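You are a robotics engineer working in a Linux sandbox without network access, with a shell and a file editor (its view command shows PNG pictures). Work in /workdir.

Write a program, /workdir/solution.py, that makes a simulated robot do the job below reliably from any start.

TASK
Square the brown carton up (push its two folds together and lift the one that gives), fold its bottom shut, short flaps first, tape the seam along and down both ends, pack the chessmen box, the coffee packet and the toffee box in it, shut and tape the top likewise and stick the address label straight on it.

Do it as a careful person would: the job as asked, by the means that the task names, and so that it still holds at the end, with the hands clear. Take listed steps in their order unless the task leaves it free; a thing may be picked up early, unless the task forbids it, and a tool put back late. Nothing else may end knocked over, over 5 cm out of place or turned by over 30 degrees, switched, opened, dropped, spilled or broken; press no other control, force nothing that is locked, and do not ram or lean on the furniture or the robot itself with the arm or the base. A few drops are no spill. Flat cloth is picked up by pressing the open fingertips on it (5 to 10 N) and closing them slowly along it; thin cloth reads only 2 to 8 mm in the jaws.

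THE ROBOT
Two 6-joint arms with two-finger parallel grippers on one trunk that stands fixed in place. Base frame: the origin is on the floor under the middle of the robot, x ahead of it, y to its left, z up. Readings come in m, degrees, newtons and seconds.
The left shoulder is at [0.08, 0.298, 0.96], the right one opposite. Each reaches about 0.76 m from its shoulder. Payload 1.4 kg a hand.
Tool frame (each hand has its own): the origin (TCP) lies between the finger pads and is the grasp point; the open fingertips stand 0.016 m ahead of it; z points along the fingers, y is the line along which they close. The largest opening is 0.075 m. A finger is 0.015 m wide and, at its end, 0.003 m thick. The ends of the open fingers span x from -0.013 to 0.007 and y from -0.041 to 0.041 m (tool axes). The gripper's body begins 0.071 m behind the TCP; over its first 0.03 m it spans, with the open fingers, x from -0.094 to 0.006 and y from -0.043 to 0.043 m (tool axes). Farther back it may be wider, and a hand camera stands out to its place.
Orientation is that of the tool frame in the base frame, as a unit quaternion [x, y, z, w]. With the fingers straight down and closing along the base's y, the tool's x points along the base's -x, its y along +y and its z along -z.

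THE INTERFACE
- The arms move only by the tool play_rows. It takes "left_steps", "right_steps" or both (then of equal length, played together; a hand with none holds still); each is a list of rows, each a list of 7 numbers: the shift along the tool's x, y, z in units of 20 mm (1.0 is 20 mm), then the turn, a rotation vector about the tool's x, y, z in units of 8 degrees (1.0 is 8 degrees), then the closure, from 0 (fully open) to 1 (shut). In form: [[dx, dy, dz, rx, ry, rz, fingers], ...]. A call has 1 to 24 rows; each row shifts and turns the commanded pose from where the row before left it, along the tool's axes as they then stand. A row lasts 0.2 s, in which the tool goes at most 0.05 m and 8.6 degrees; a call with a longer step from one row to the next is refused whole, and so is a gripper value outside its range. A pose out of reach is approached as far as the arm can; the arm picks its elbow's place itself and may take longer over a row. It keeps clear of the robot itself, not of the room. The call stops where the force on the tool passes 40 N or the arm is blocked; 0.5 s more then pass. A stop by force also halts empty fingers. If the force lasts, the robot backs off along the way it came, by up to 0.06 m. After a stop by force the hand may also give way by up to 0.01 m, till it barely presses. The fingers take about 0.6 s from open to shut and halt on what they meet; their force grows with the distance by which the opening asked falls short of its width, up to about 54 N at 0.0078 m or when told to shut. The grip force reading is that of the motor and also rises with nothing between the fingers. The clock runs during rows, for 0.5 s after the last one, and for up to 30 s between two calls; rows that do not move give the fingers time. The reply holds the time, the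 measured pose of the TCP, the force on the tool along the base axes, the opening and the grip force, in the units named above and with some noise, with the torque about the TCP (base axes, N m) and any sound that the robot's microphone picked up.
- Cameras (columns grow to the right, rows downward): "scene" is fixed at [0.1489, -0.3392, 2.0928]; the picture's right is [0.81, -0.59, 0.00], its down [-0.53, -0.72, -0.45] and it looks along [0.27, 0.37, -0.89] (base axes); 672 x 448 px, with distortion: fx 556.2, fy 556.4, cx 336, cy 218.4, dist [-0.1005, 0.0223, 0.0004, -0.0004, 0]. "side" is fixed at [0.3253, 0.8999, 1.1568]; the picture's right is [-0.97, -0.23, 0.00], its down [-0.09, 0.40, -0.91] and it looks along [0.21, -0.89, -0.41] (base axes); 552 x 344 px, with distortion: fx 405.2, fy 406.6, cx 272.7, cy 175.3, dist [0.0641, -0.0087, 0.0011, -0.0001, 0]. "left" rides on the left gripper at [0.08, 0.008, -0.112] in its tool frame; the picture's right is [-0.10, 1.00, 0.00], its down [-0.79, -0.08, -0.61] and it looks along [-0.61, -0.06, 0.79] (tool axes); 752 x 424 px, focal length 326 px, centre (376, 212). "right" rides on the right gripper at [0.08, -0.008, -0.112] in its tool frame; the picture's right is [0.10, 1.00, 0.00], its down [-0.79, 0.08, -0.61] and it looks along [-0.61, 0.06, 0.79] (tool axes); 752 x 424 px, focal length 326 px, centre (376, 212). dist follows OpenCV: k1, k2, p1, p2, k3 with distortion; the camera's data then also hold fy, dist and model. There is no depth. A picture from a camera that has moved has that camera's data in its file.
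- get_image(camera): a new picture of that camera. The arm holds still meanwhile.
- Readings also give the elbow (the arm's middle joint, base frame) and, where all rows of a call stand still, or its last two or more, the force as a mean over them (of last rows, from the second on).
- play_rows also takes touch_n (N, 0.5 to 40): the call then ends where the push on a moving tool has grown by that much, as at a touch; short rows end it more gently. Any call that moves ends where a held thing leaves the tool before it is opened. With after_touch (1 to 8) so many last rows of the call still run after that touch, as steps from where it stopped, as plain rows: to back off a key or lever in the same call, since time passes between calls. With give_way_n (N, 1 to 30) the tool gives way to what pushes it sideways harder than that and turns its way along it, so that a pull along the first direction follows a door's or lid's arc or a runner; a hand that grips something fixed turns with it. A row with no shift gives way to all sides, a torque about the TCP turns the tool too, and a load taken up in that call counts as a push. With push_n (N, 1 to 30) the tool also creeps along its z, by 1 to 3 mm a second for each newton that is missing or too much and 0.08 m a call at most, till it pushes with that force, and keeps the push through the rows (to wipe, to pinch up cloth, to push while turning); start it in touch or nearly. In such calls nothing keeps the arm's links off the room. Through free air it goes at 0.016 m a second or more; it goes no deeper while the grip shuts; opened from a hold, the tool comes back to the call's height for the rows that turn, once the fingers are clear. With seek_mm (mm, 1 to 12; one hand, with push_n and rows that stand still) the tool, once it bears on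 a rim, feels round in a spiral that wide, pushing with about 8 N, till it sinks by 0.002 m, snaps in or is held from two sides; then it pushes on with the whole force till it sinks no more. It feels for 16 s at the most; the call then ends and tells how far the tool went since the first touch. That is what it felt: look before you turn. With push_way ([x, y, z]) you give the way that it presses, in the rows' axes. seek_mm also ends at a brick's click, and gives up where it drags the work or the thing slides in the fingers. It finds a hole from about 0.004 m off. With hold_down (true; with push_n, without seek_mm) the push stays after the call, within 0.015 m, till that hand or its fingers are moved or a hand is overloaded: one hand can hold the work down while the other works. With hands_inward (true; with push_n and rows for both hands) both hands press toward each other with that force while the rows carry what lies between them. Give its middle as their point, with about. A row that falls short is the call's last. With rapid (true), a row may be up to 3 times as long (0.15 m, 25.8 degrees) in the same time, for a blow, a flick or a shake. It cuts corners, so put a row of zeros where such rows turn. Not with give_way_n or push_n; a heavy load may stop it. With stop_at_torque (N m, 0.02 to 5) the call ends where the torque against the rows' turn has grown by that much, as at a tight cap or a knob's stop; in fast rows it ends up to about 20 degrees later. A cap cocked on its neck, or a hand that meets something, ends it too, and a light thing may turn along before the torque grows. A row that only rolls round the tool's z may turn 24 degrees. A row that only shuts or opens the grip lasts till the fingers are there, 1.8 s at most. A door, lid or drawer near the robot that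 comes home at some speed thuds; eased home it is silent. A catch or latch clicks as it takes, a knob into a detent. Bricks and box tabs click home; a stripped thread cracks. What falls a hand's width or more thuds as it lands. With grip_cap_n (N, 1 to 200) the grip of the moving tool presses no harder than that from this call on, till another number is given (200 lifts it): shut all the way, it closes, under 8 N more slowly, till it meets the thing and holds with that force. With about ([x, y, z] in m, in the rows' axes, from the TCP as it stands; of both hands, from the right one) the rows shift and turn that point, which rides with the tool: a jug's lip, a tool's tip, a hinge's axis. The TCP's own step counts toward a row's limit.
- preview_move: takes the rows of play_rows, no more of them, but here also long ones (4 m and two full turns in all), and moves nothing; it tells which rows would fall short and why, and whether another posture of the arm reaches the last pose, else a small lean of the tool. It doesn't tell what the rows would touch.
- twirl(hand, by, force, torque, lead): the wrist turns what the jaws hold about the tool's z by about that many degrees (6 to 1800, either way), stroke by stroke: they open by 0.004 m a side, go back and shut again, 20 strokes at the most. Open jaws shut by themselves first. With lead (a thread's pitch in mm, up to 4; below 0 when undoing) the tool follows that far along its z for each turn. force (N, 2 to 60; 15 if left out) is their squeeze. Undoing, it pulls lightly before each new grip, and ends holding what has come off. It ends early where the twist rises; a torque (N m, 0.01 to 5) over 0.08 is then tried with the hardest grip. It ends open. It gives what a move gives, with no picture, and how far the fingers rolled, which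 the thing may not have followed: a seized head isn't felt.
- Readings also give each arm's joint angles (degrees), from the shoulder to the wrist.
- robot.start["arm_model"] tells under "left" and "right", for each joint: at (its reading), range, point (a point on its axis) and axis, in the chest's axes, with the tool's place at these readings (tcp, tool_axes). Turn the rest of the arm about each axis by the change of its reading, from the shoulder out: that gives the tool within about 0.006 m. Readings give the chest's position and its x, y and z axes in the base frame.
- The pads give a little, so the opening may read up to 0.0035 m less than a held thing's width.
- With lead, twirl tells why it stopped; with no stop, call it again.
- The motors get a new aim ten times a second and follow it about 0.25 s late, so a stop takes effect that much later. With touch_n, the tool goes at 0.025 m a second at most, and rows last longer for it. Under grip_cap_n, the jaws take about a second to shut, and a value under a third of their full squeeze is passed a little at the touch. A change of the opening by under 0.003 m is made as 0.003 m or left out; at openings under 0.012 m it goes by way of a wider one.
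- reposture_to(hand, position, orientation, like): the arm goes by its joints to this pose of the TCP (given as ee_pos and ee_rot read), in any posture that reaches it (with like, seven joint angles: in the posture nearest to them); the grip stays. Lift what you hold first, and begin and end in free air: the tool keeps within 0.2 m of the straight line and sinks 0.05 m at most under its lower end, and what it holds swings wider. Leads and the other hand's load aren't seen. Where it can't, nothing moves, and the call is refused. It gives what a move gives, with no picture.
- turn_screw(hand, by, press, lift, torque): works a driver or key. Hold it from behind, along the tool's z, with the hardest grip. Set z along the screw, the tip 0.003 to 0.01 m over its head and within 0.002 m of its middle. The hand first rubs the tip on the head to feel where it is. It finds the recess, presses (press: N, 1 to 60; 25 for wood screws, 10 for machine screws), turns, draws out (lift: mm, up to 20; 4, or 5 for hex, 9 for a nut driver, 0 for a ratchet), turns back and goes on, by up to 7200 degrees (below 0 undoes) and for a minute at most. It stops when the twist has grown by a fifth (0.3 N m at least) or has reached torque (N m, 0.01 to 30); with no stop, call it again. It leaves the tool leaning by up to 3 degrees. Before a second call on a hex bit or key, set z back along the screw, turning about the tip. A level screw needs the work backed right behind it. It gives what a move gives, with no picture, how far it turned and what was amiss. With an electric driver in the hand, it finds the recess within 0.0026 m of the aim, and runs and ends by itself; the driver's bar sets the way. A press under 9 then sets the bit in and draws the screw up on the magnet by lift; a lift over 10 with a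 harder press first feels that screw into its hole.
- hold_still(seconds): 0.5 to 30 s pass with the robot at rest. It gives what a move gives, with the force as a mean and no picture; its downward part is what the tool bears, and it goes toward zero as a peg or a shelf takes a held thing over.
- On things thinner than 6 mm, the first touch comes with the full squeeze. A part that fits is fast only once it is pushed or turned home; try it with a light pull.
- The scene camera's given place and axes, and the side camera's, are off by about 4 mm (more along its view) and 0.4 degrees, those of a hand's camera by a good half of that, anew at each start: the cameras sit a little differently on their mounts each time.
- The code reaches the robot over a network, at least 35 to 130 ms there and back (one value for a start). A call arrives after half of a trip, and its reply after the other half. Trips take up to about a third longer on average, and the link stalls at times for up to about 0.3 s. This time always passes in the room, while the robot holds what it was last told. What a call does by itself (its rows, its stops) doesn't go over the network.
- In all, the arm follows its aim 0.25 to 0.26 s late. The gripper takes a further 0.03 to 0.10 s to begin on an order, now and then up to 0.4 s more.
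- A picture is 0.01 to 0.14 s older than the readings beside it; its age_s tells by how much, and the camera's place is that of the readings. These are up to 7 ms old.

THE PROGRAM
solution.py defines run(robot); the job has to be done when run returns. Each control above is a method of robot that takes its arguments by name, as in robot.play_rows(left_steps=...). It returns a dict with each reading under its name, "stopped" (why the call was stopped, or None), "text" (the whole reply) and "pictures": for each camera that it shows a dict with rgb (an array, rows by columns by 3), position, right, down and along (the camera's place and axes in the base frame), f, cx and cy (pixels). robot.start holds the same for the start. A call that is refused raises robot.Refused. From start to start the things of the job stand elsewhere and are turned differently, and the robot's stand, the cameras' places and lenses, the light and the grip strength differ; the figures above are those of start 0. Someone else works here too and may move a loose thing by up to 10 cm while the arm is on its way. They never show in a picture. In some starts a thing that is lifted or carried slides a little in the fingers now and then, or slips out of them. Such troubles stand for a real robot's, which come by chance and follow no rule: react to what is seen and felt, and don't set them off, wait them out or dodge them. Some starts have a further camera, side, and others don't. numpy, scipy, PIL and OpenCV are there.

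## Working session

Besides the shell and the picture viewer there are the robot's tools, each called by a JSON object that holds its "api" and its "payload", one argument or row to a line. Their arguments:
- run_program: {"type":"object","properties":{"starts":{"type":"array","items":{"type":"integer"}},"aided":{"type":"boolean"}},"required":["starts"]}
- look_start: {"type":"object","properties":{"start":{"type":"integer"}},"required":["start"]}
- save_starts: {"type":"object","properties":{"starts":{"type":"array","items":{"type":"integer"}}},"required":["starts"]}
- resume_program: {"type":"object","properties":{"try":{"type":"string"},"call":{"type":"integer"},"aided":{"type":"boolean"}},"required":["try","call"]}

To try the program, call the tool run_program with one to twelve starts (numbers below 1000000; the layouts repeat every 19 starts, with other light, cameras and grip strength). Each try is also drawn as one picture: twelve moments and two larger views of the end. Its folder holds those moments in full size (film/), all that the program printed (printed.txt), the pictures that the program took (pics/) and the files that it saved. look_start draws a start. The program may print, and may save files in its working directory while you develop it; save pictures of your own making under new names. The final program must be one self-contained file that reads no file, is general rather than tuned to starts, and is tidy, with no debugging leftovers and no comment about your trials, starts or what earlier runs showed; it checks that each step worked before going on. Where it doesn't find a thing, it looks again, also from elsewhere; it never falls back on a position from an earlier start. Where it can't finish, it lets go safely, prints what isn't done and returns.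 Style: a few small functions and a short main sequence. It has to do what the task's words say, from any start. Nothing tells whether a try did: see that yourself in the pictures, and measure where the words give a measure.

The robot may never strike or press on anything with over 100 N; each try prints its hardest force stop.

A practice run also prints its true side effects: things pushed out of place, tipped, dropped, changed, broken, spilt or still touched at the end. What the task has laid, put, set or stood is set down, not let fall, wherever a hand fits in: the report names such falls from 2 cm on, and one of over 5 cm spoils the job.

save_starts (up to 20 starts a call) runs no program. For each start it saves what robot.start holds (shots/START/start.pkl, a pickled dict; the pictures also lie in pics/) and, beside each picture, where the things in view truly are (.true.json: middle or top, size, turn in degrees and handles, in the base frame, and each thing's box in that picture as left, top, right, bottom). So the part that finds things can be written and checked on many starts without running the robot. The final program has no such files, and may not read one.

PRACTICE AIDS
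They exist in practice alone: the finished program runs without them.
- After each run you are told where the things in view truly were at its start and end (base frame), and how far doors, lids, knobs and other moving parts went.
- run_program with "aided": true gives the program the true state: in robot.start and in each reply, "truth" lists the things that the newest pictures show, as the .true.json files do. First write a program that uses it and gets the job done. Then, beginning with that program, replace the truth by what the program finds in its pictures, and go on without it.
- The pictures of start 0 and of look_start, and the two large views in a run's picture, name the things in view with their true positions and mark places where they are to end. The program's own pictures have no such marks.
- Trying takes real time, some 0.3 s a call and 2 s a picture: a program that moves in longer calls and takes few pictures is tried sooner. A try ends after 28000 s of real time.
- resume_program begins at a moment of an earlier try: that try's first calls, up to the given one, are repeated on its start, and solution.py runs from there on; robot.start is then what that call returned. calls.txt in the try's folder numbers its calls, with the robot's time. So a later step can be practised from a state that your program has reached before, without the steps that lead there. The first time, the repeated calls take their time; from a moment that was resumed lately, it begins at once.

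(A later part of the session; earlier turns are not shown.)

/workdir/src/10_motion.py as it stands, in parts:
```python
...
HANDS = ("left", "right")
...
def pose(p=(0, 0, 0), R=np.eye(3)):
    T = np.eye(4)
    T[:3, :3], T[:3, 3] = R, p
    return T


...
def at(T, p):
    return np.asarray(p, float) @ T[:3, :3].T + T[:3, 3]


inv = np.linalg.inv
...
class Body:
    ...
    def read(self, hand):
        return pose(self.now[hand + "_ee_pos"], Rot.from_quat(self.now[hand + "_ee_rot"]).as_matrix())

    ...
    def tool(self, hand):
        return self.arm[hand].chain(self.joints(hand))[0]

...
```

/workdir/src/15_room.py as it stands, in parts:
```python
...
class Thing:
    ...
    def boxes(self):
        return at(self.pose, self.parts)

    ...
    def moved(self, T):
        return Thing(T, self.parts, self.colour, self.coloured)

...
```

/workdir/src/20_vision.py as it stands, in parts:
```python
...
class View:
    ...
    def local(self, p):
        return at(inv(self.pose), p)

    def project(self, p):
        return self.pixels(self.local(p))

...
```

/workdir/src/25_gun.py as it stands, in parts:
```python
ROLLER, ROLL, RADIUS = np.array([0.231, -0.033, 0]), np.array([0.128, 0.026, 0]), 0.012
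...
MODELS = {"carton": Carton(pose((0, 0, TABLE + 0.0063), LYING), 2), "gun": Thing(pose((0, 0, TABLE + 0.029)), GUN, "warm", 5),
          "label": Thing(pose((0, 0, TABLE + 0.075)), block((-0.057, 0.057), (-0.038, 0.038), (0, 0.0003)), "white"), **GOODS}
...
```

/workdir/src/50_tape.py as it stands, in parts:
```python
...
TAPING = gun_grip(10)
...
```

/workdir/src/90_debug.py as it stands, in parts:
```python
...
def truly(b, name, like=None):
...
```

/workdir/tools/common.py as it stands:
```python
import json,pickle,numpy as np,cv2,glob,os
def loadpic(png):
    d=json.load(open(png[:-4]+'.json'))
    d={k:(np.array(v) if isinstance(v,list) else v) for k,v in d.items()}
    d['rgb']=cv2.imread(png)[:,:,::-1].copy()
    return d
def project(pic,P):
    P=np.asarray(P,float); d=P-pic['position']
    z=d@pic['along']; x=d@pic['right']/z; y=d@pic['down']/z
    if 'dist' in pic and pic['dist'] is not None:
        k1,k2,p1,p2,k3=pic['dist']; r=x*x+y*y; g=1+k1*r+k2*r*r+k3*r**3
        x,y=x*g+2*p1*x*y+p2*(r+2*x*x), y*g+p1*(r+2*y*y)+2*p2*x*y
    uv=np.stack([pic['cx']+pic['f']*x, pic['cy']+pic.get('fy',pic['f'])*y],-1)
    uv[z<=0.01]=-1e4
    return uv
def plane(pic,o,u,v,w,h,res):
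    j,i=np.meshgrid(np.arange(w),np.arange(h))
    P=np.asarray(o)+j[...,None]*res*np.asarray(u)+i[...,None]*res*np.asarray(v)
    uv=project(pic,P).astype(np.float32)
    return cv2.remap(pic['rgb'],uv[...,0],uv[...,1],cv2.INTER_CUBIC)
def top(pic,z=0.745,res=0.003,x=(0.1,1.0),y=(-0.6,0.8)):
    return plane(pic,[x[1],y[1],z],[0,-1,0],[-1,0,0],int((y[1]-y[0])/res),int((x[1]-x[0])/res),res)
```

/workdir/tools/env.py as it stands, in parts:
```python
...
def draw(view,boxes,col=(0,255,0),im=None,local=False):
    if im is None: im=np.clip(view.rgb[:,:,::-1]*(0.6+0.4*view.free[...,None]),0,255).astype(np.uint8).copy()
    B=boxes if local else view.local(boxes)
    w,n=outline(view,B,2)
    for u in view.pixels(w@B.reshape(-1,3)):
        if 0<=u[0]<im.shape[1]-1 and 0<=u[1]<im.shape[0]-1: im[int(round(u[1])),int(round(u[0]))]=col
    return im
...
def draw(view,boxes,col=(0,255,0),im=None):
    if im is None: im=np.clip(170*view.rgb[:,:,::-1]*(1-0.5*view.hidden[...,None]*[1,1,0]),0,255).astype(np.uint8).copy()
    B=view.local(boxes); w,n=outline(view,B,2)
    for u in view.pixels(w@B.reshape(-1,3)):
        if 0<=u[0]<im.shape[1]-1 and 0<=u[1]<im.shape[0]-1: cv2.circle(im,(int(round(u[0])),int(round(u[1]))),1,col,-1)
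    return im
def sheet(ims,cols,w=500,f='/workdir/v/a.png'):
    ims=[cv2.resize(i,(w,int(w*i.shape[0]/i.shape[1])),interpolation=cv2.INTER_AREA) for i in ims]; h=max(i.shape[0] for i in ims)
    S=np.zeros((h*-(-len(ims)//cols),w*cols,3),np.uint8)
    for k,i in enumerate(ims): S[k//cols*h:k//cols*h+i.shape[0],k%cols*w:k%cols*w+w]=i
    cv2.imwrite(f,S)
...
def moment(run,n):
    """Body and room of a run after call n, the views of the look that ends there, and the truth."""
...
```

```bash
cd /workdir; cat > tools/brief.sh <<'E'
#!/bin/bash
# brief.sh RUNPREFIX [context lines] : steps and troubles only
for d in /workdir/runs/$1*; do echo "#### $(basename $d)"; grep -v "roller #" $d/printed.txt | sed 's/  */ /g; s/ (the readings are.*//; s/the force on the tool passed its limit/force/; s/ z=[-0-9.]*//; s/un=\[0 0 0 0\] //; s/un=\[90 90 90 90\] //' | grep -B${2:-0} -E "^Trouble|^ at |^Not done|Error|label off|hangs|^flat|^place" --no-group-separator | cut -c1-170 | uniq -c | sed 's/^ *1 //' | head -${3:-40}; grep "^==" $d/printed.txt | tail -1; done
E
chmod +x tools/brief.sh; for s in 25 28 29 34; do tools/brief.sh 075_start$s 2 45; done
```

```text
#### 075_start25
calibrated 0.89 [-0.4 0.3 0.1 3.7 -1.1 -3.5] [13.5 0.1 -3.5 0.5 0.1 0. ] [-0.3 -0.4 -0.5 -0.7 -0.8 3.5] [-6.5 -1.3 -3. 0.2 0.5 -0. ]
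== 1 plan the work #63 t=157 cpu=20
place work [0.41 0.11] 48 (0.97, 0.1)
place lying [0.46 0.11] 103 (1.0, 0.1)
place packing [0.39 0.24] 48 (1.0, 0.0)
flat [0.4201 0.2179] 0 0.16 True (0.9, 0.12)
 put #80 | l [0 0 1] 0d F=[-4 -5 -2] o=21.8 
 see #91 chessm met=0.06/3 [0.472 0.209 0.761] yaw=0 err=[-48 283 0] -86.8
Trouble: the chessmen box is out of sight
 at step/make_room/shift/pick/confirm/require #91 [74.8, 75.0] 
 see #98 toffee met=0.39/3 [0.604 0.241 0.757] yaw=64 err=[-4 3 0] -4.8
 see #103 chessm met=0.06/3 [0.474 0.206 0.761] yaw=-0 err=[-46 280 0] -87.4
Trouble: the chessmen box is out of sight
 at step/make_room/shift/pick/confirm/require #103 [74.8, 75.0] 
 see #110 toffee met=0.41/3 [0.603 0.24 0.757] yaw=64 err=[-5 2 0] -5.4
 see #115 chessm met=0.76/1 [0.461 0.21 0.761] yaw=-0 err=[-59 284 0] -87.3
Trouble: the left hand has no proper grip
 at step/make_room/shift/pick/clamp/require #117 [0.0, 75.0] 
 see #124 toffee met=0.41/3 [0.604 0.24 0.757] yaw=64 err=[-4 2 0] -4.6
 see #129 chessm met=0.94/1 [0.46 0.206 0.761] yaw=-0 err=[-60 280 0] -87.2
Trouble: the left hand has no proper grip
 at step/make_room/shift/pick/clamp/require #131 [0.0, 75.0] 
 see #138 toffee met=0.43/3 [0.604 0.242 0.757] yaw=62 err=[-4 4 0] -6.7
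 see #143 chessm met=0.13/3 [0.461 0.206 0.761] yaw=-0 err=[-59 280 0] -87.2
Trouble: the chessmen box is out of sight
 at step/make_room/shift/pick/confirm/require #143 [75.0, 75.0] 
Not done: square the carton; stand it up; shut and tape the bottom; lay the carton on its side; stand it on its bottom; pack the chessmen box; pack the coffee packet; pac
== 2 square the carton #63 t=157 cpu=20
#### 075_start28
calibrated 0.88 [ 0.6 0.6 -0.1 2.3 0.7 -3.4] [ 9.8 -1. 0.3 0.2 0.1 -0. ] [0.4 0.2 0.1 1. 1.7 0.3] [ 2.5 1.8 -2.4 0.1 -0.1 0. ]
== 1 plan the work #62 t=150 cpu=19
place work [0.41 0.11] 48 (0.98, 0.1)
place lying [0.46 0.1 ] 109 (1.0, 0.12)
place packing [0.39 0.24] 48 (1.0, 0.0)
flat [0.42 0.12] -2 0.08 False (1.0, 0.5)
 put #79 | l [ 1 -1 2] 0d F=[-1 -2 -1] o=21.8 
 see #90 chessm met=0.09/3 [ 0.515 -0.015 0.761] yaw=37 err=[-35 126 0] -65.2
Trouble: the chessmen box is out of sight
 at step/make_room/shift/pick/confirm/require #90 [74.9, 74.9] 
 see #97 toffee met=0.37/3 [0.573 0.017 0.757] yaw=76 err=[-2 -4 0] 1.9
 see #102 chessm met=0.47/3 [0.408 0.118 0.761] yaw=-0 err=[-142 259 0] 77.8
Trouble: the left hand has no proper grip
 at step/make_room/shift/pick/clamp/require #104 [0.0, 74.9] 
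 see #111 toffee met=0.47/3 [0.568 0.018 0.757] yaw=80 err=[-7 -3 0] 5.6
 see #116 chessm met=0.67/1 [0.41 0.118 0.761] yaw=-0 err=[-140 259 0] 78.0
Trouble: the left hand has no proper grip
 at step/make_room/shift/pick/clamp/require #118 [0.0, 74.9] 
 see #125 toffee met=0.39/3 [0.569 0.018 0.757] yaw=81 err=[-6 -3 0] 7.4
 see #130 chessm met=0.40/3 [0.41 0.118 0.761] yaw=-0 err=[-140 259 0] 78.0
Trouble: the left hand has no proper grip
 at step/make_room/shift/pick/clamp/require #132 [0.3, 74.9] 
 see #139 toffee met=0.39/3 [0.569 0.019 0.757] yaw=82 err=[-6 -2 0] 8.1
 see #144 chessm met=0.06/3 [ 0.509 -0.009 0.761] yaw=44 err=[-41 132 0] -57.6
Trouble: the chessmen box is out of sight
 at step/make_room/shift/pick/confirm/require #144 [74.6, 74.9] 
Not done: square the carton; stand it up; shut and tape the bottom; lay the carton on its side; stand it on its bottom; pack the chessmen box; pack the coffee packet; pac
== 2 square the carton #62 t=150 cpu=20
#### 075_start29
calibrated 0.89 [ 0.5 -0. -0.1 2.6 0.5 -3.2] [10.9 -1.3 -1. -0. 0.5 -0. ] [ 0.8 -0.2 -0.7 2.8 2.9 5.4] [ 7. -0.4 -5.4 0.1 0.4 0. ]
== 1 plan the work #66 t=171 cpu=20
place work [0.4 0.15] 44 (0.51, 0.13)
place lying [0.41 0.18] 103 (1.0, 0.26)
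place packing [0.38 0.28] 44 (1.0, 0.0)
flat [0.4 0.28] 6 0.2 False (0.47, 0.68)
 (7, 17) #111 [0.405 0.279 0.752] yaw=-82.5 a=2 ov=[0 0 0 0] | l [-2 -7 3] 1d F=[ 0 21 1] o=0.0 | r [ 1 11 4] 2d F=[ -5 -22 2] o=75.0 
 (50, 4) #112 [0.411 0.227 0.796] yaw=-84.5 a=2 ov=[0 0 0 0] | l [ 2 12 -5] 4d F=[ 0 11 -4] o=0.0 | r [ 0 -14 -9] 4d F=[ -8 -15 1] o=75.0 
Trouble: stopped in row 10 (left hand): force at 43 N
 at step/square/open_up/pair/move/play #113 [0.0, 75.0] 
 (7, 17) #132 [0.414 0.177 0.784] yaw=-87.8 a=2 ov=[0 0 0 0] | l [ -4 -16 9] 5d F=[0 0 1] o=0.0 | r [ 1 17 15] 6d F=[4 0 9] o=74.6 
 (50, 4) #133 [0.413 0.185 0.8 ] yaw=-87.8 a=2 ov=[0 0 0 0] | l [ -3 -12 11] 4d F=[ 4 9 10] o=0.0 | r [ 1 2 -1] 1d F=[-4 -6 -2] o=75.0 
Trouble: stopped in row 9 (left hand): force at 42 N
 at step/square/open_up/pair/move/play #134 [0.0, 75.0] 
 see #233 carton met=0.07/3 [0.339 0.047 0.866] yaw=47.7 a=94 ov=[-1 0 0 1] err=[ -16 -114 -21] -53.1 a15
 see #248 carton met=0.08/3 [ 0.972 -0.083 0.866] yaw=-4.1 a=93 ov=[-1 0 0 1] err=[ 511 -265 -1] 76.4 a14
Trouble: the carton isn't found
 at step/stand/release/find/require #248 [75.0, 74.6] 
 see #259 carton met=0.18/6 [0.498 0.177 0.819] yaw=-70.0 a=90 ov=[ 0 1 -1 0] err=[ 37 -5 -48] 10.5 a-10
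 see #274 carton met=0.16/6 [0.498 0.175 0.819] yaw=-70.1 a=87 ov=[ 0 1 -1 0] err=[ 37 -7 -48] 10.5 a-14
Trouble: the carton isn't found
 at review/find/require #274 [75.0, 74.6] 
 see #285 carton met=0.18/6 [0.498 0.176 0.819] yaw=-70.1 a=91 ov=[ 0 1 -1 0] err=[ 37 -6 -48] 10.4 a-10
 see #300 carton met=0.16/6 [0.498 0.175 0.819] yaw=-70.2 a=86 ov=[ 0 1 -1 0] err=[ 37 -6 -48] 10.3 a-15
Trouble: the carton isn't found
 at review/find/require #300 [75.0, 74.6] 
 see #311 carton met=0.18/6 [0.498 0.175 0.819] yaw=-70.4 a=88 ov=[ 0 1 -1 0] err=[ 37 -6 -48] 10.1 a-13
 see #326 carton met=0.17/6 [0.498 0.176 0.818] yaw=-70.5 a=86 ov=[ 0 1 -1 0] err=[ 37 -5 -48] 10.1 a-15
Trouble: the carton isn't found
 at review/find/require #326 [75.0, 74.6] 
 see #337 carton met=0.18/6 [0.497 0.177 0.819] yaw=-70.5 a=89 ov=[ 0 1 -1 0] err=[ 36 -4 -48] 10.1 a-12
 see #352 carton met=0.16/6 [0.498 0.175 0.819] yaw=-70.3 a=87 ov=[ 0 1 -1 0] err=[ 37 -6 -48] 10.3 a-14
Trouble: the carton isn't found
 at review/find/require #352 [75.0, 74.6] 
Not done: stand it up; shut and tape the bottom; lay the carton on its side; stand it on its bottom; pack the chessmen box; pack the coffee packet; pack the toffee box; s
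 see #363 carton met=0.18/6 [0.523 0.131 0.866] yaw=39.1 a=93 ov=[-1 0 0 1] err=[ 62 -51 -1] -60.4 a14
 see #378 carton met=0.17/6 [0.498 0.175 0.819] yaw=-70.2 a=87 ov=[ 0 1 -1 0] err=[ 37 -7 -48] 10.4 a-14
Trouble: the carton isn't found
 at review/find/require #378 [75.0, 74.6] 
 see #389 carton met=0.18/6 [0.498 0.175 0.819] yaw=-70.3 a=89 ov=[ 0 1 -1 0] err=[ 37 -6 -48] 10.2 a-11
 see #404 carton met=0.17/6 [0.498 0.174 0.819] yaw=-70.0 a=87 ov=[ 0 1 -1 0] err=[ 37 -7 -48] 10.5 a-14
Trouble: the carton isn't found
 at review/find/require #404 [75.0, 74.6] 
 see #415 carton met=0.17/6 [0.498 0.176 0.819] yaw=-70.5 a=89 ov=[ 0 1 -1 0] err=[ 37 -5 -48] 10.0 a-12
 see #430 carton met=0.16/6 [0.498 0.175 0.819] yaw=-70.3 a=87 ov=[ 0 1 -1 0] err=[ 37 -6 -48] 10.2 a-14
== 3 stand it up #209 t=422 cpu=60
#### 075_start34
calibrated 0.88 [ 0.1 0.2 -0.7 0.9 -0.1 1.3] [ 1.6 0.7 -0.8 0.1 0.4 -0. ] [-0.6 0.1 -0. 2.8 -1. 3.3] [ 8.1 -1.9 -3. -0.1 -0.2 -0. ]
== 1 plan the work #63 t=168 cpu=21
place work [0.4 0.11] 48 (0.99, 0.09)
place lying [0.44 0.1 ] 115 (0.98, 0.16)
place packing [0.38 0.24] 48 (0.94, 0.0)
flat [0.4 0.12] -2 0.08 False (1.0, 0.51)
 (50, 4) #109 [0.412 0.108 0.825] yaw=-92.2 a=2 ov=[0 0 0 0] | l [-1 -5 3] 1d F=[ 5 4 -4] o=0.0 | r [3 3 0] 1d F=[ 5 0 -2] o=74.9 
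 (100, 4) #110 [0.413 0.113 0.85 ] yaw=-93.6 a=2 ov=[0 0 0 0] | l [ 5 27 -7] 7d F=[ 3 16 -3] o=0.0 | r [ -5 -32 -5] 7d F=[ -6 -25 14] o=75.3 
Trouble: stopped in row 7 (right hand): force at 43 N
 at step/square/overbend/move/play #111 [0.0, 74.9] 
 over #151 [0.425 0.124 0.746] yaw=-93.7 a=2 un=[ 1 0 1 -1] ov=[ 2 1 -1 -1] | r [-17 -24 -33] 9d F=[-4 -3 2] o=74.5 
 see #158 carton met=1.01/5 [0.422 0.124 0.747] yaw=-94.3 a=2 ov=[2 1 0 0] err=[-3 0 0] -0.5 a0
Trouble: the carton doesn't stay square
 at step/square/require #158 [74.9, 74.5] 
 (50, 4) #174 [0.424 0.107 0.829] yaw=-93.0 a=2 un=[ 1 0 1 -1] ov=[ 2 1 -1 -1] | l [-3 -8 3] 2d F=[ 3 3 -2] o=0.0 | r [3 7 2] 2d F=[-6 -5 0] o=74.5 
 (100, 4) #175 [0.423 0.111 0.849] yaw=-94.9 a=2 un=[ 1 0 1 -1] ov=[ 2 1 -1 -1] | l [ 3 25 -7] 6d F=[ 3 17 2] o=0.0 | r [ -7 -35 -8] 8d F=[ -4 -26 13] o=74.9 
Trouble: stopped in row 7 (right hand): force at 43 N
 at step/square/overbend/move/play #176 [0.0, 74.9] 
 (50, 4) #210 [0.406 0.109 0.825] yaw=-92.9 a=2 un=[ 0 0 -1 0] ov=[ 2 1 -1 -2] | l [-2 -6 1] 2d F=[ 1 3 -2] o=0.0 | r [3 5 3] 2d F=[ 7 2 -1] o=74.9 
 (100, 4) #211 [0.405 0.111 0.85 ] yaw=-94.5 a=2 un=[ 0 0 -1 0] ov=[ 2 1 -1 -2] | l [ 3 24 -7] 7d F=[ 4 17 3] o=0.0 | r [ -6 -35 -6] 8d F=[ -3 -27 15] o=74.9 
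Trouble: stopped in row 7 (right hand): force at 48 N
 at step/square/overbend/move/play #212 [0.0, 74.9] 
 (50, 4) #246 [0.406 0.13 0.824] yaw=-92.8 a=2 un=[ 0 0 -1 0] ov=[ 3 1 0 -2] | l [-2 -4 2] 2d F=[ 3 3 -3] o=0.0 | r [4 5 2] 2d F=[ 6 1 -1] o=74.9 
 (100, 4) #247 [0.403 0.132 0.849] yaw=-92.9 a=2 un=[ 0 0 -1 0] ov=[ 3 1 0 -2] | l [-3 14 4] 3d F=[ 3 19 15] o=0.0 | r [ -6 -36 -8] 7d F=[ -4 -27 12] o=75.3 
Trouble: stopped in row 7 (right hand): force at 44 N
 at step/square/overbend/move/play #248 [0.0, 74.9] 
Not done: square the carton; stand it up; shut and tape the bottom; lay the carton on its side; stand it on its bottom; pack the chessmen box; pack the coffee packet; pac
== 2 square the carton #63 t=168 cpu=21
```

```bash
cd /workdir; for s in 20 22; do echo "## $s"; grep -E "roller #|Trouble: the tape" runs/075_start$s/printed.txt | sed 's/  */ /g; s/roller //; s/o=21.[0-9]//; s/\[ /[/g' | cut -c1-110; done
```

```text
## 20
 #266 [-118 3 -44] [-4 -1 -3] true -125 19 -44 s85 c[5 -9 0]  
 #267 [-118 4 -11] [-3 0 -7] true -124 20 -12 s84 c[5 -9 0]  
 #268 [-110 1 16] [0 1 -6] true -113 16 16 s82 c[5 -9 0]  
 #269 [-83 0 14] [0 0 -3] true -85 13 14 s76 c[5 -9 0]  
 #270 [-86 2 7] [1 1 13] true -86 15 14 s76 c[5 -12 0]  rip
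 #273 [79 5 9] [3 0 9] true 73 13 14 s46 c[5 -15 0]  snap, rip
 #275 [95 2 10] [-8 2 1] true 90 10 14 s46 c[5 -15 0]  rip
 #276 [155 -2 -8] [-3 1 -6] true 152 1 -6 s53 c[5 -15 0]  rip
 #277 [130 2 -30] [8 -1 -4] true 130 4 -34 s41 c[5 -14 0]  rip
 #278 [129 2 -37] [8 0 -1] true 130 5 -40 s42 c[5 -14 0]  rip
 #279 [129 2 -48] [0 2 -1] true 129 4 -52 s42 c[5 -13 0]  
 #280 [127 2 -48] [10 -1 -3] true 130 5 -53 s50 c[5 -13 0]  snap
 #281 [169 -1 -43] [1 -1 -4] true 165 1 -46 s56 c[5 -13 0]  
Trouble: the tape has torn
 #315 [-119 6 -45] [-3 0 -5] true -127 -10 -53 s84 c[5 -4 0]  
 #316 [-118 7 -14] [-4 -1 -7] true -127 -10 -23 s84 c[5 -4 0]  rip
 #317 [-114 2 16] [-2 0 -5] true -120 -15 8 s81 c[5 -4 0]  
 #318 [-107 4 18] [-3 3 -4] true -117 -9 12 s72 c[5 -4 0]  rip
 #319 [-71 -5 21] [0 1 -2] true -77 -20 15 s75 c[5 -6 0]  
 #320 [-73 -2 13] [0 0 12] true -77 -18 15 s75 c[5 -8 0]  
 #323 [70 7 14] [-4 2 6] true 57 -9 14 s44 c[5 -4 0]  rip
 #325 [88 4 15] [-7 1 2] true 75 -9 14 s44 c[5 -3 0]  rip
 #326 [117 3 15] [-4 2 2] true 105 -11 14 s44 c[5 -3 0]  rip
 #327 [155 -1 -5] [-6 3 -7] true 148 -15 -9 s51 c[5 -3 0]  
 #328 [133 0 -30] [9 -2 -4] true 131 -13 -35 s42 c[5 -3 0]  rip
 #329 [133 0 -36] [3 1 -3] true 132 -14 -41 s42 c[4 -3 0]  
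 #330 [132 -1 -48] [6 1 -2] true 131 -15 -52 s42 c[4 -3 0]  
 #331 [131 1 -48] [13 -4 -4] true 132 -14 -55 s50 c[4 -2 0]  snap
 #332 [168 0 -42] [-1 0 -6] true 161 -16 -48 s56 c[5 -2 0]  
Trouble: the tape has torn
 #366 [-118 6 -44] [-6 -1 -4] true -128 -5 -45 s84 c[5 -3 0]  rip
 #367 [-119 8 -13] [-3 0 -6] true -128 -1 -14 s84 c[5 -3 0]  rip
 #368 [-111 3 16] [-1 1 -5] true -116 -8 16 s81 c[5 -3 0]  
 #369 [-83 1 15] [-2 2 -5] true -87 -10 15 s76 c[5 -3 0]  
 #370 [-85 4 9] [-1 0 13] true -89 -8 15 s75 c[5 -4 0]  rip
 #373 [77 5 10] [-3 1 7] true 72 -3 13 s47 c[5 -4 0]  rip, rip
 #375 [93 3 11] [-5 2 1] true 85 -5 15 s45 c[4 -4 0]  rip
 #376 [149 0 -6] [-9 3 -7] true 145 -9 -5 s52 c[4 -4 0]  rip
 #377 [129 1 -28] [3 0 -4] true 130 -6 -27 s41 c[4 -4 0]  rip
 #378 [127 1 -35] [11 -2 -2] true 131 -7 -34 s41 c[4 -4 0]  
 #379 [127 0 -47] [6 1 -1] true 131 -8 -48 s42 c[4 -4 0]  rip
 #380 [126 0 -47] [13 -3 -2] true 130 -7 -47 s50 c[5 -3 0]  snap
 #381 [169 -2 -40] [-4 1 -6] true 165 -10 -38 s56 c[5 -3 0]  
## 22
 #211 [-119 2 -45] [-7 3 -6] true -126 5 -44 s83 c[-4 4 0]  rip
 #212 [-120 5 -13] [-5 0 -7] true -127 6 -12 s83 c[-4 4 0]  rip
 #213 [-110 2 14] [0 0 -7] true -114 3 15 s81 c[-4 4 0]  
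 #214 [-84 0 13] [0 0 -3] true -87 0 15 s76 c[-4 4 0]  
 #215 [-84 2 6] [0 0 12] true -87 2 15 s76 c[-4 3 0]  rip
 #218 [82 3 8] [-6 1 3] true 77 4 13 s47 c[-4 3 0]  rip, rip
 #220 [99 0 9] [-4 1 0] true 93 -1 13 s47 c[-4 3 0]  rip
 #221 [151 -1 -7] [-6 3 -6] true 148 -5 -3 s52 c[-4 3 0]  rip
 #222 [127 1 -29] [0 1 -4] true 130 2 -28 s41 c[-4 3 0]  rip
 #223 [126 0 -34] [8 0 -1] true 128 2 -32 s41 c[-4 3 0]  
 #224 [125 0 -47] [8 -1 -2] true 129 1 -45 s42 c[-4 3 0]  rip
 #225 [124 0 -48] [11 -1 -2] true 129 2 -47 s50 c[-4 3 0]  snap
 #226 [169 0 -40] [-4 2 -6] true 168 0 -38 s56 c[-4 3 0]  
Trouble: the tape doesn't hold the flaps
 #266 [-119 4 -47] [-7 -2 -4] true -125 2 -46 s84 c[-4 5 0]  rip
 #267 [-120 5 -14] [-4 0 -7] true -126 4 -13 s84 c[-4 5 0]  rip
 #268 [-111 2 14] [0 -3 0] true -113 -1 16 s81 c[-4 5 0]  
 #269 [-84 -1 13] [-1 3 -6] true -87 -3 15 s76 c[-4 5 0]  
 #270 [-84 2 4] [1 -1 12] true -85 -3 15 s76 c[-4 3 0]  rip
 #273 [81 3 8] [-4 2 5] true 74 -1 13 s47 c[-4 4 0]  rip, rip
 #275 [97 1 8] [-2 0 3] true 90 -2 14 s46 c[-4 4 0]  rip
 #276 [150 -1 -7] [-4 3 -5] true 146 -5 -4 s52 c[-4 4 0]  rip
 #277 [128 1 -29] [-2 2 -4] true 131 -0 -28 s41 c[-4 5 0]  rip
 #278 [126 0 -36] [8 1 0] true 130 0 -34 s42 c[-4 5 0]  
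 #279 [126 -1 -47] [7 0 -1] true 129 -2 -45 s42 c[-4 5 0]  rip
 #280 [125 1 -48] [11 -2 -2] true 131 -0 -48 s51 c[-4 6 0]  snap
 #281 [167 0 -41] [-3 1 -5] true 165 -3 -39 s56 c[-4 6 0]  
```

```bash
cd /workdir; cat tools/env.py tools/mont.py tools/pics.sh tools/at.sh tools/res.sh; ls runs/075_start22/pics | sed -n '1,6p'; ls runs/075_start22; sed -n '228,233p' runs/075_start22/calls.txt
```

```text
import sys,glob; sys.path.insert(0,'/workdir/tools')
from common import *
from mont import mont
for f in sorted(glob.glob('/workdir/src/*.py')): exec(compile(open(f).read(),f,'exec'))
class Fake:
    Refused=ValueError
    def __init__(s,n): s.start=pickle.load(open(f'/workdir/shots/{n}/start.pkl','rb'))
def truth0(s):
    T={}
    for c in ['scene','left','right','side']:
        for t in json.load(open(f'/workdir/shots/{s}/pics/000_{c}.true.json'))['things']: T[t['name']]=t
    return T
def line(im,pic,P,col=(0,255,0),closed=True,s=1):
    P=np.array(P); 
    if closed: P=np.vstack([P,P[:1]])
    for a,c in zip(P,P[1:]):
        uv=project(pic,np.linspace(a,c,12))
        for u,v in zip(uv,uv[1:]):
            if abs(u).max()<3000 and abs(v).max()<3000: cv2.line(im,tuple((((u+.5)*s-.5)*16).astype(int)),tuple((((v+.5)*s-.5)*16).astype(int)),col,1,cv2.LINE_AA,4)
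def rect(t,z=None):
    T=pose(t['centre'],turn(Z,t['yaw'])); a,c,h=np.array(t['size'])/2
    return at(T,[[a,c,h],[-a,c,h],[-a,-c,h],[a,-c,h]])
def draw(view,boxes,col=(0,255,0),im=None,local=False):
    if im is None: im=np.clip(view.rgb[:,:,::-1]*(0.6+0.4*view.free[...,None]),0,255).astype(np.uint8).copy()
    B=boxes if local else view.local(boxes)
    w,n=outline(view,B,2)
    for u in view.pixels(w@B.reshape(-1,3)):
        if 0<=u[0]<im.shape[1]-1 and 0<=u[1]<im.shape[0]-1: im[int(round(u[1])),int(round(u[0]))]=col
    return im
def rd(r,h): return pose(r[h+'_ee_pos'],Rot.from_quat(r[h+'_ee_rot']).as_matrix())
def jq(r,h): return np.array(r[h+'_joint angles'])[[0,1,3,4,5,6]]
def vec(T): return np.r_[T[:3,3]*1000,np.degrees(Rot.from_matrix(T[:3,:3]).as_rotvec())]
def flat0(s):
    T=truth0(s)
    return true_carton(T)[0]
def runpics(run,cam=None):
    """Views of a run's own pictures, hand cameras corrected by begin()'s offsets."""
    d=sorted(glob.glob(f'/workdir/runs/{run}*'))[0]; b=begin(Fake(16)); out=[]
    files=[f for f in sorted(glob.glob(d+'/pics/*.png'),key=lambda f:int(os.path.basename(f).split('_')[0])) if '/000_' not in f]
    L=pickle.load(open(d+'/log.pkl','rb')); files=files[-sum(r['name']=='get_image' for r in L):]
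    for r in L:
        if 'left_ee_pos' in r: b.now=r
        if r['name']=='get_image':
            f=files.pop(0); p=loadpic(f); c=r['args']['camera']
            if c in HANDS:
                T=b.tool(c)@inv(b.read(c))@View(p).given; p.update(position=T[:3,3],right=T[:3,0],down=T[:3,1],along=T[:3,2])
            p.update(file=f,cam=c,now=b.now,truth={t['name']:t for t in r.get('truth') or []})
            if cam in(None,c): out.append(p)
    return out
def startviews(s):
    b=Body(Fake(s)); b.picture=lambda c:b.now['pictures'][c]
    return b,[View(b,c) for c in b.mount]
def draw(view,boxes,col=(0,255,0),im=None):
    if im is None: im=np.clip(170*view.rgb[:,:,::-1]*(1-0.5*view.hidden[...,None]*[1,1,0]),0,255).astype(np.uint8).copy()
    B=view.local(boxes); w,n=outline(view,B,2)
    for u in view.pixels(w@B.reshape(-1,3)):
        if 0<=u[0]<im.shape[1]-1 and 0<=u[1]<im.shape[0]-1: cv2.circle(im,(int(round(u[0])),int(round(u[1]))),1,col,-1)
    return im
def sheet(ims,cols,w=500,f='/workdir/v/a.png'):
    ims=[cv2.resize(i,(w,int(w*i.shape[0]/i.shape[1])),interpolation=cv2.INTER_AREA) for i in ims]; h=max(i.shape[0] for i in ims)
    S=np.zeros((h*-(-len(ims)//cols),w*cols,3),np.uint8)
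    for k,i in enumerate(ims): S[k//cols*h:k//cols*h+i.shape[0],k%cols*w:k%cols*w+w]=i
    cv2.imwrite(f,S)
def true_things(T):
    out={}
    for n,m in MODELS.items():
        t=T.get(dict(gun='red tape gun',label='address label').get(n,n))
        if n=='carton': P,a,f=true_carton(T); out[n]=Carton(P,a,*f)
        elif t: out[n]=m.moved(pose(t['centre'],turn(Z,t['yaw']+90*(n=='label')))@pose((-0.093,-0.017,0) if n=='gun' else (0,0,0)))
    return out
def err(a,t):
    D=a.pose[:3,:3]@t.pose[:3,:3].T; return np.r_[(a.pose-t.pose)[:3,3]*1000,(np.degrees(np.arctan2(D[1,0],D[0,0]))+90)%180-90]
def runviews(d,b=None):
    """Views of a whole run's pictures."""
    d='/workdir/runs/'+d; s=int(d.split('start')[1]); b=b or Body(Fake(s%19)); out=[]; T=truth0(s%19)
    files=sorted(glob.glob(d+'/pics/*.png'),key=lambda f:int(os.path.basename(f).split('_')[0]))
    L=pickle.load(open(d+'/log.pkl','rb')); files=files[-sum(r['name']=='get_image' for r in L):]
    for r in L:
        if 'left_ee_pos' in r: b.now=r
        if r['name']=='get_image':
            f=files.pop(0); b.picture=lambda c:loadpic(f); out.append(View(b,r['args']['camera'])); out[-1].file=f
            T.update({t['name']:t for t in r.get('truth') or []})
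    return b,out,T
def survey68(s):
    C=pickle.load(open('/workdir/v/cal68.pkl','rb'))[s]; b=Body(Fake(s))
    for h in HANDS: b.arm[h].offset,b.arm[h].shift=C[0][h]
    b.mount=C[1]; b,V,T=runviews(f'068_start{s}',b); return b,V,T,Carton(C[2],2)
def world(s):
    b=Body(Fake(s)); C=pickle.load(open('/workdir/v/cal68.pkl','rb'))[s]; room=Room(b)
    for h in HANDS: b.arm[h].adjust(C[0][h][0],np.r_[C[0][h][1],0,0,0])
    W=pickle.load(open('/workdir/v/worlds.pkl','rb'))[s]
    room.things={n:Carton(P,2) if n=='carton' else MODELS[n].moved(P) if n in MODELS else Thing(P,p) for n,(P,p) in W.items()}
    room.things['chessmen box']=true_things(truth0(s))['chessmen box']
    room.things['feeder']=Thing(room.things['label'].pose,FEEDER)
    return b,room
def why(room,ways,skip=('carton','gun',*GOODS),gap=0.075):
    out=[]
    for h,P in ways.items():
        g=room.gauge(h,(*skip,*HANDS),gap); out.append(h[0]+': '+' '.join(f"{min(m,80-abs(q[4]-90)):.0f}/{min(99,g(q)*1000):.0f}" for q,m in map(room.body.arm[h].solve,P)))
    return ' | '.join(out)
def moment(run,n):
    """Body and room of a run after call n, the views of the look that ends there, and the truth."""
    d=sorted(glob.glob(f'/workdir/runs/{run}*'))[0]; st=revive(pickle.loads(pickle.load(open(d+'/states.pkl','rb'))[n]))
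    [a.adjust(a.offset,np.r_[a.shift,0,0,0]) for a in st["body"]["arm"].values() if hasattr(a,"shift")]
    b=object.__new__(Body); vars(b).update(st['body']); room=Room(b); vars(room).update(st['room'])
    L=pickle.load(open(d+'/log.pkl','rb')); I=[r for r in L if r['name']=='get_image']
    files=sorted(glob.glob(d+'/pics/*.png'),key=lambda f:int(os.path.basename(f).split('_')[0]))[-len(I):]; V=[]; T={}
    for r in L:
        if r['n']>n: break
        if 'left_ee_pos' in r: b.now=r
        T.update({t['name']:t for t in r.get('truth') or []})
        V=V+[(r['args']['camera'],files[[i['n'] for i in I].index(r['n'])])] if r['name']=='get_image' else []
    views=[]
    for c,f in V: b.picture=lambda c:loadpic(f); views.append(View(b,c)); views[-1].file=f
    b.robot=type('R',(),dict(truth=list(T.values()),n=n)); return b,room,views,T
import sys, cv2, numpy as np
def mont(files, out, cols=3, scale=1.0, crop=None):
    ims=[]
    for f in files:
        im=cv2.imread(f) if isinstance(f,str) else f
        if crop: im=im[crop[1]:crop[3],crop[0]:crop[2]]
        im=cv2.resize(im,None,fx=scale,fy=scale,interpolation=cv2.INTER_CUBIC if scale>1 else cv2.INTER_AREA)
        if isinstance(f,str): cv2.putText(im,f[-28:],(3,12),0,0.4,(0,255,255),1)
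        ims.append(im)
    h=max(i.shape[0] for i in ims); w=max(i.shape[1] for i in ims)
    rows=(len(ims)+cols-1)//cols
    M=np.zeros((rows*h,cols*w,3),np.uint8)
    for k,i in enumerate(ims):
        M[k//cols*h:k//cols*h+i.shape[0],k%cols*w:k%cols*w+i.shape[1]]=i
    cv2.imwrite(out,M)
if __name__=='__main__':
    out=sys.argv[1]; cols=int(sys.argv[2]); scale=float(sys.argv[3])
    crop=None; a=sys.argv[4:]
    if ',' in a[0]: crop=[int(x) for x in a[0].split(',')]; a=a[1:]
    mont(a,out,cols,scale,crop)
#!/bin/bash
# pics.sh N cols scale [grep] : montage of last N pictures of last run
cd /workdir; d=$(ls -d runs/* | tail -1); python3 tools/mont.py v/a.png $2 $3 $CROP $(ls -v $d/pics/*.png | grep -v /000_ | grep -E "${4:-.}" | tail -$1)
#!/bin/bash
# at.sh TRYDIR CALL files: solution with the state after that call, for a test(b, room)
cd /workdir; python3 - "$1" "$2" <<'P'
import sys,pickle
raw=pickle.load(open(f'runs/{sys.argv[1]}/states.pkl','rb'))[int(sys.argv[2])]
open('/tmp/state.py','w').write(f'\nSTATE={raw!r}\n')
P
tools/mk.sh /tmp/state.py "${@:3}"
#!/bin/bash
# res.sh TRYDIR K [LAST] [extra files]: solution that resumes at step K
cd /workdir; python3 - "$1" "$2" "${3:-99}" <<'P'
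import sys,pickle
raw=open(f'runs/{sys.argv[1]}/state{sys.argv[2]}.pkl','rb').read(); print('call',pickle.loads(raw)['n'])
open('/tmp/state.py','w').write(f'\nSTATE={raw!r}\nLAST={sys.argv[3]}\n')
P
tools/mk.sh /tmp/state.py "${@:4}"
000_left.json
000_left.png
000_right.json
000_right.png
000_scene.json
000_scene.png
calls.txt
film
film.png
log.pkl
pics
printed.txt
solution.py
state0.pkl
state1.pkl
state10.pkl
state2.pkl
state3.pkl
state4.pkl
state5.pkl
state6.pkl
state7.pkl
state8.pkl
state9.pkl
states.pkl
228 467.2 s play_rows
229 467.3 s get_image
230 467.5 s get_image
231 467.7 s get_image
232 467.9 s get_image
233 470.6 s play_rows
```

```bash
cd /workdir; cat >> tools/env.py <<'E'
def crop(view,p,r=0.2,w=330,im=None):
    """A square cut-out around a point."""
    im=cv2.imread(view.file) if im is None else im; u=view.project(np.array(p,float)); s=view.focal[0]*r/view.local(p)[2]
    return cv2.warpAffine(im,np.array([[2*s/w,0,u[0]-s],[0,2*s/w,u[1]-s]]),(w,w),flags=cv2.WARP_INVERSE_MAP|cv2.INTER_CUBIC)
def crops(moments,r=0.2,w=330,name='carton',cols=None):
    ims=[]
    for run,n in moments:
        b,room,V,T=moment(run,n); t=truly(b,name) or room.things[name]
        ims+=[cv2.putText(crop(v,t.pose[:3,3],r,w),f'{run[-2:]} #{n} {v.camera}',(3,12),0,0.45,(0,255,255),1) for v in V]
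    sheet(ims,cols or len(V),w)
def calls(run,a,z):
    d=sorted(glob.glob(f'/workdir/runs/{run}*'))[0]
    return [r for r in pickle.load(open(d+'/log.pkl','rb')) if a<=r['n']<=z]
E
cat > /tmp/a.py <<'E'
exec(open('/workdir/tools/env.py').read())
crops([('075_start22',245),('075_start22',300),('075_start20',294),('075_start20',345)],r=0.19,w=400)
for run,a,z in (('075_start20',319,326),('075_start22',210,230)):
  print([(r['n'],r.get('heard')) for r in calls(run,a,z) if r.get('heard')])
E
python3 /tmp/a.py
```

```text
[(322, 'snap, rip, rip'), (323, 'rip'), (325, 'rip'), (326, 'rip')]
[(211, 'rip'), (212, 'rip'), (215, 'rip'), (217, 'rip, rip, rip'), (218, 'rip, rip'), (220, 'rip'), (221, 'rip'), (222, 'rip'), (224, 'rip'), (225, 'snap')]
```

View /workdir/v/a.png

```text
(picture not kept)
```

```bash
cd /workdir; cat > /tmp/a.py <<'E'
exec(open('/workdir/tools/env.py').read())
for run,a,z in (('075_start20',266,275),('075_start20',315,325),('075_start20',366,375),('075_start22',211,220)):
  print(run)
  for r in calls(run,a,z):
    T={t['name']:t for t in r.get('truth') or []}; g=T.get('red tape gun')
    print(r['n'],round(r['time'],1),[T.get(f'brown carton {s} bottom flap',{}).get('now') for s in ('front','back')],g and (g['yaw'],g.get('tilt')),r['left_ft_force'],r.get('heard',''))
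print(g)
E
python3 /tmp/a.py; tail -5 runs/075_start20/calls.txt
```

```text
075_start20
266 531.4 [90.3, 90.3] (-138.0, 90) [-2.7, -3.4, -2.9] 
267 533.2 [90.3, 90.3] (-144.0, 89) [-2.3, -2.1, -6.5] 
268 535.2 [90.3, 90.3] (-136.0, 90) [-1.2, 0.8, -6.2] 
269 537.5 [90.3, 90.3] (-135.0, 90) [-0.4, 0.2, -3.3] 
270 538.9 [90.3, 90.3] (-134.0, 91) [0.2, 1.2, 13.1] rip
271 542.5 [90.3, 89.9] (-134.0, 91) [-0.2, 1.0, 11.3] 
272 548.0 [90.3, 89.5] (-140.0, 89) [-5.3, -1.0, 4.6] 
273 550.4 [90.3, 90.3] (-139.0, 89) [1.9, 1.7, 8.8] snap, rip
274 553.9 [90.3, 90.3] (-139.0, 89) [-0.5, -0.1, 8.2] 
275 555.3 [90.3, 90.3] (-138.0, 90) [-7.3, -3.9, 0.7] rip
075_start20
315 637.3 [90.3, 90.3] (-97.0, 94) [-2.1, -2.1, -4.8] 
316 639.1 [90.3, 90.3] (-100.0, 94) [-1.7, -3.3, -6.9] rip
317 641.1 [90.3, 90.3] (-105.0, 95) [-1.7, -1.1, -4.9] 
318 643.4 [90.3, 90.3] (-121.0, 95) [-4.3, -0.6, -3.6] rip
319 644.6 [90.3, 90.3] (-110.0, 97) [-0.9, 0.7, -2.2] 
320 646.0 [90.3, 90.3] (-108.0, 97) [0.2, 0.5, 11.9] 
321 649.5 [90.3, 90.3] (-108.0, 97) [-0.4, 0.8, 11.2] 
322 654.9 [90.3, 90.3] (-130.0, 92) [-3.1, -3.0, 8.5] snap, rip, rip
323 656.9 [90.3, 90.3] (-130.0, 92) [-4.6, -1.6, 6.2] rip
324 660.4 [90.3, 90.3] (-130.0, 92) [-3.0, -0.9, 7.2] 
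325 662.0 [90.3, 90.3] (-129.0, 93) [-5.7, -3.9, 2.1] rip
075_start20
366 743.5 [90.3, 90.3] (-111.0, 92) [-3.1, -5.2, -3.8] rip
367 745.3 [90.3, 90.3] (-118.0, 92) [-1.7, -2.3, -6.1] rip
368 747.4 [90.3, 90.3] (-115.0, 93) [-1.0, 0.2, -5.3] 
369 749.6 [90.3, 90.3] (-121.0, 93) [-2.7, 0.3, -5.2] 
370 751.0 [90.3, 90.3] (-121.0, 93) [-0.8, -0.6, 12.9] rip
371 754.4 [90.3, 90.3] (-120.0, 93) [-0.4, 0.4, 11.5] 
372 759.9 [90.3, 90.3] (-133.0, 91) [-5.0, -1.7, 7.3] rip, rip, rip
373 762.5 [90.3, 90.3] (-132.0, 91) [-3.3, -1.6, 7.0] rip, rip
374 765.9 [90.3, 90.3] (-132.0, 91) [-3.1, -2.2, 6.7] 
375 767.3 [90.3, 90.3] (-131.0, 92) [-4.8, -2.2, 1.2] rip
075_start22
211 426.0 [90.3, 90.3] (-138.0, 90) [-6.8, -2.5, -5.9] rip
212 427.9 [90.3, 90.3] (-143.0, 89) [-3.6, -3.6, -6.5] rip
213 429.9 [90.3, 90.3] (-134.0, 90) [-0.2, 0.3, -6.5] 
214 432.1 [90.3, 90.3] (-133.0, 90) [-0.2, -0.1, -3.2] 
215 433.5 [90.3, 90.3] (-132.0, 91) [0.6, 0.0, 11.7] rip
216 437.2 [90.3, 90.3] (-132.0, 91) [0.7, -0.5, 12.0] 
217 442.6 [90.3, 90.3] (-138.0, 89) [-4.2, -1.4, 6.9] rip, rip, rip
218 445.1 [90.3, 90.3] (-137.0, 89) [-5.1, -3.1, 3.3] rip, rip
219 448.7 [90.3, 90.3] (-137.0, 89) [-2.6, -1.3, 4.8] 
220 450.1 [90.3, 90.3] (-136.0, 90) [-4.1, -2.1, -0.3] rip
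{'name': 'red tape gun', 'centre': [0.512, 0.224, 1.068], 'size': [0.307, 0.125, 0.058], 'yaw': -136.0, 'tilt': 90, 'foot_top_z': [0.913, 1.223], 'handles': [[0.566, 0.278, 1.125]]}
790 1390.6 s play_rows
791 1391.8 s play_rows
792 1406.5 s play_rows
793 1419.5 s play_rows
794 1432.7 s play_rows
```

```bash
cd /workdir; cat > /tmp/a.py <<'E'
exec(open('/workdir/tools/env.py').read())
ims=[]
for run,n in (('075_start20',265),('075_start20',314),('075_start22',210)):
    b,room,V,T=moment(run,n); G=b.tool('left')@inv(TAPING)
    for v in V:
        im=cv2.imread(v.file); im=draw(v,MODELS['gun'].moved(G).boxes(),im=im) if v.camera=='left' else im
        ims.append(im if v.camera in HANDS else cv2.resize(crop(v,at(G,ROLLER),0.17,424),(424,424)))
rows=[np.hstack(ims[4*k:4*k+4]) for k in range(3)]
cv2.imwrite('/workdir/v/a.png',cv2.resize(np.vstack(rows),None,fx=0.75,fy=0.75,interpolation=cv2.INTER_AREA))
E
python3 /tmp/a.py
```

```text
(no output)
```

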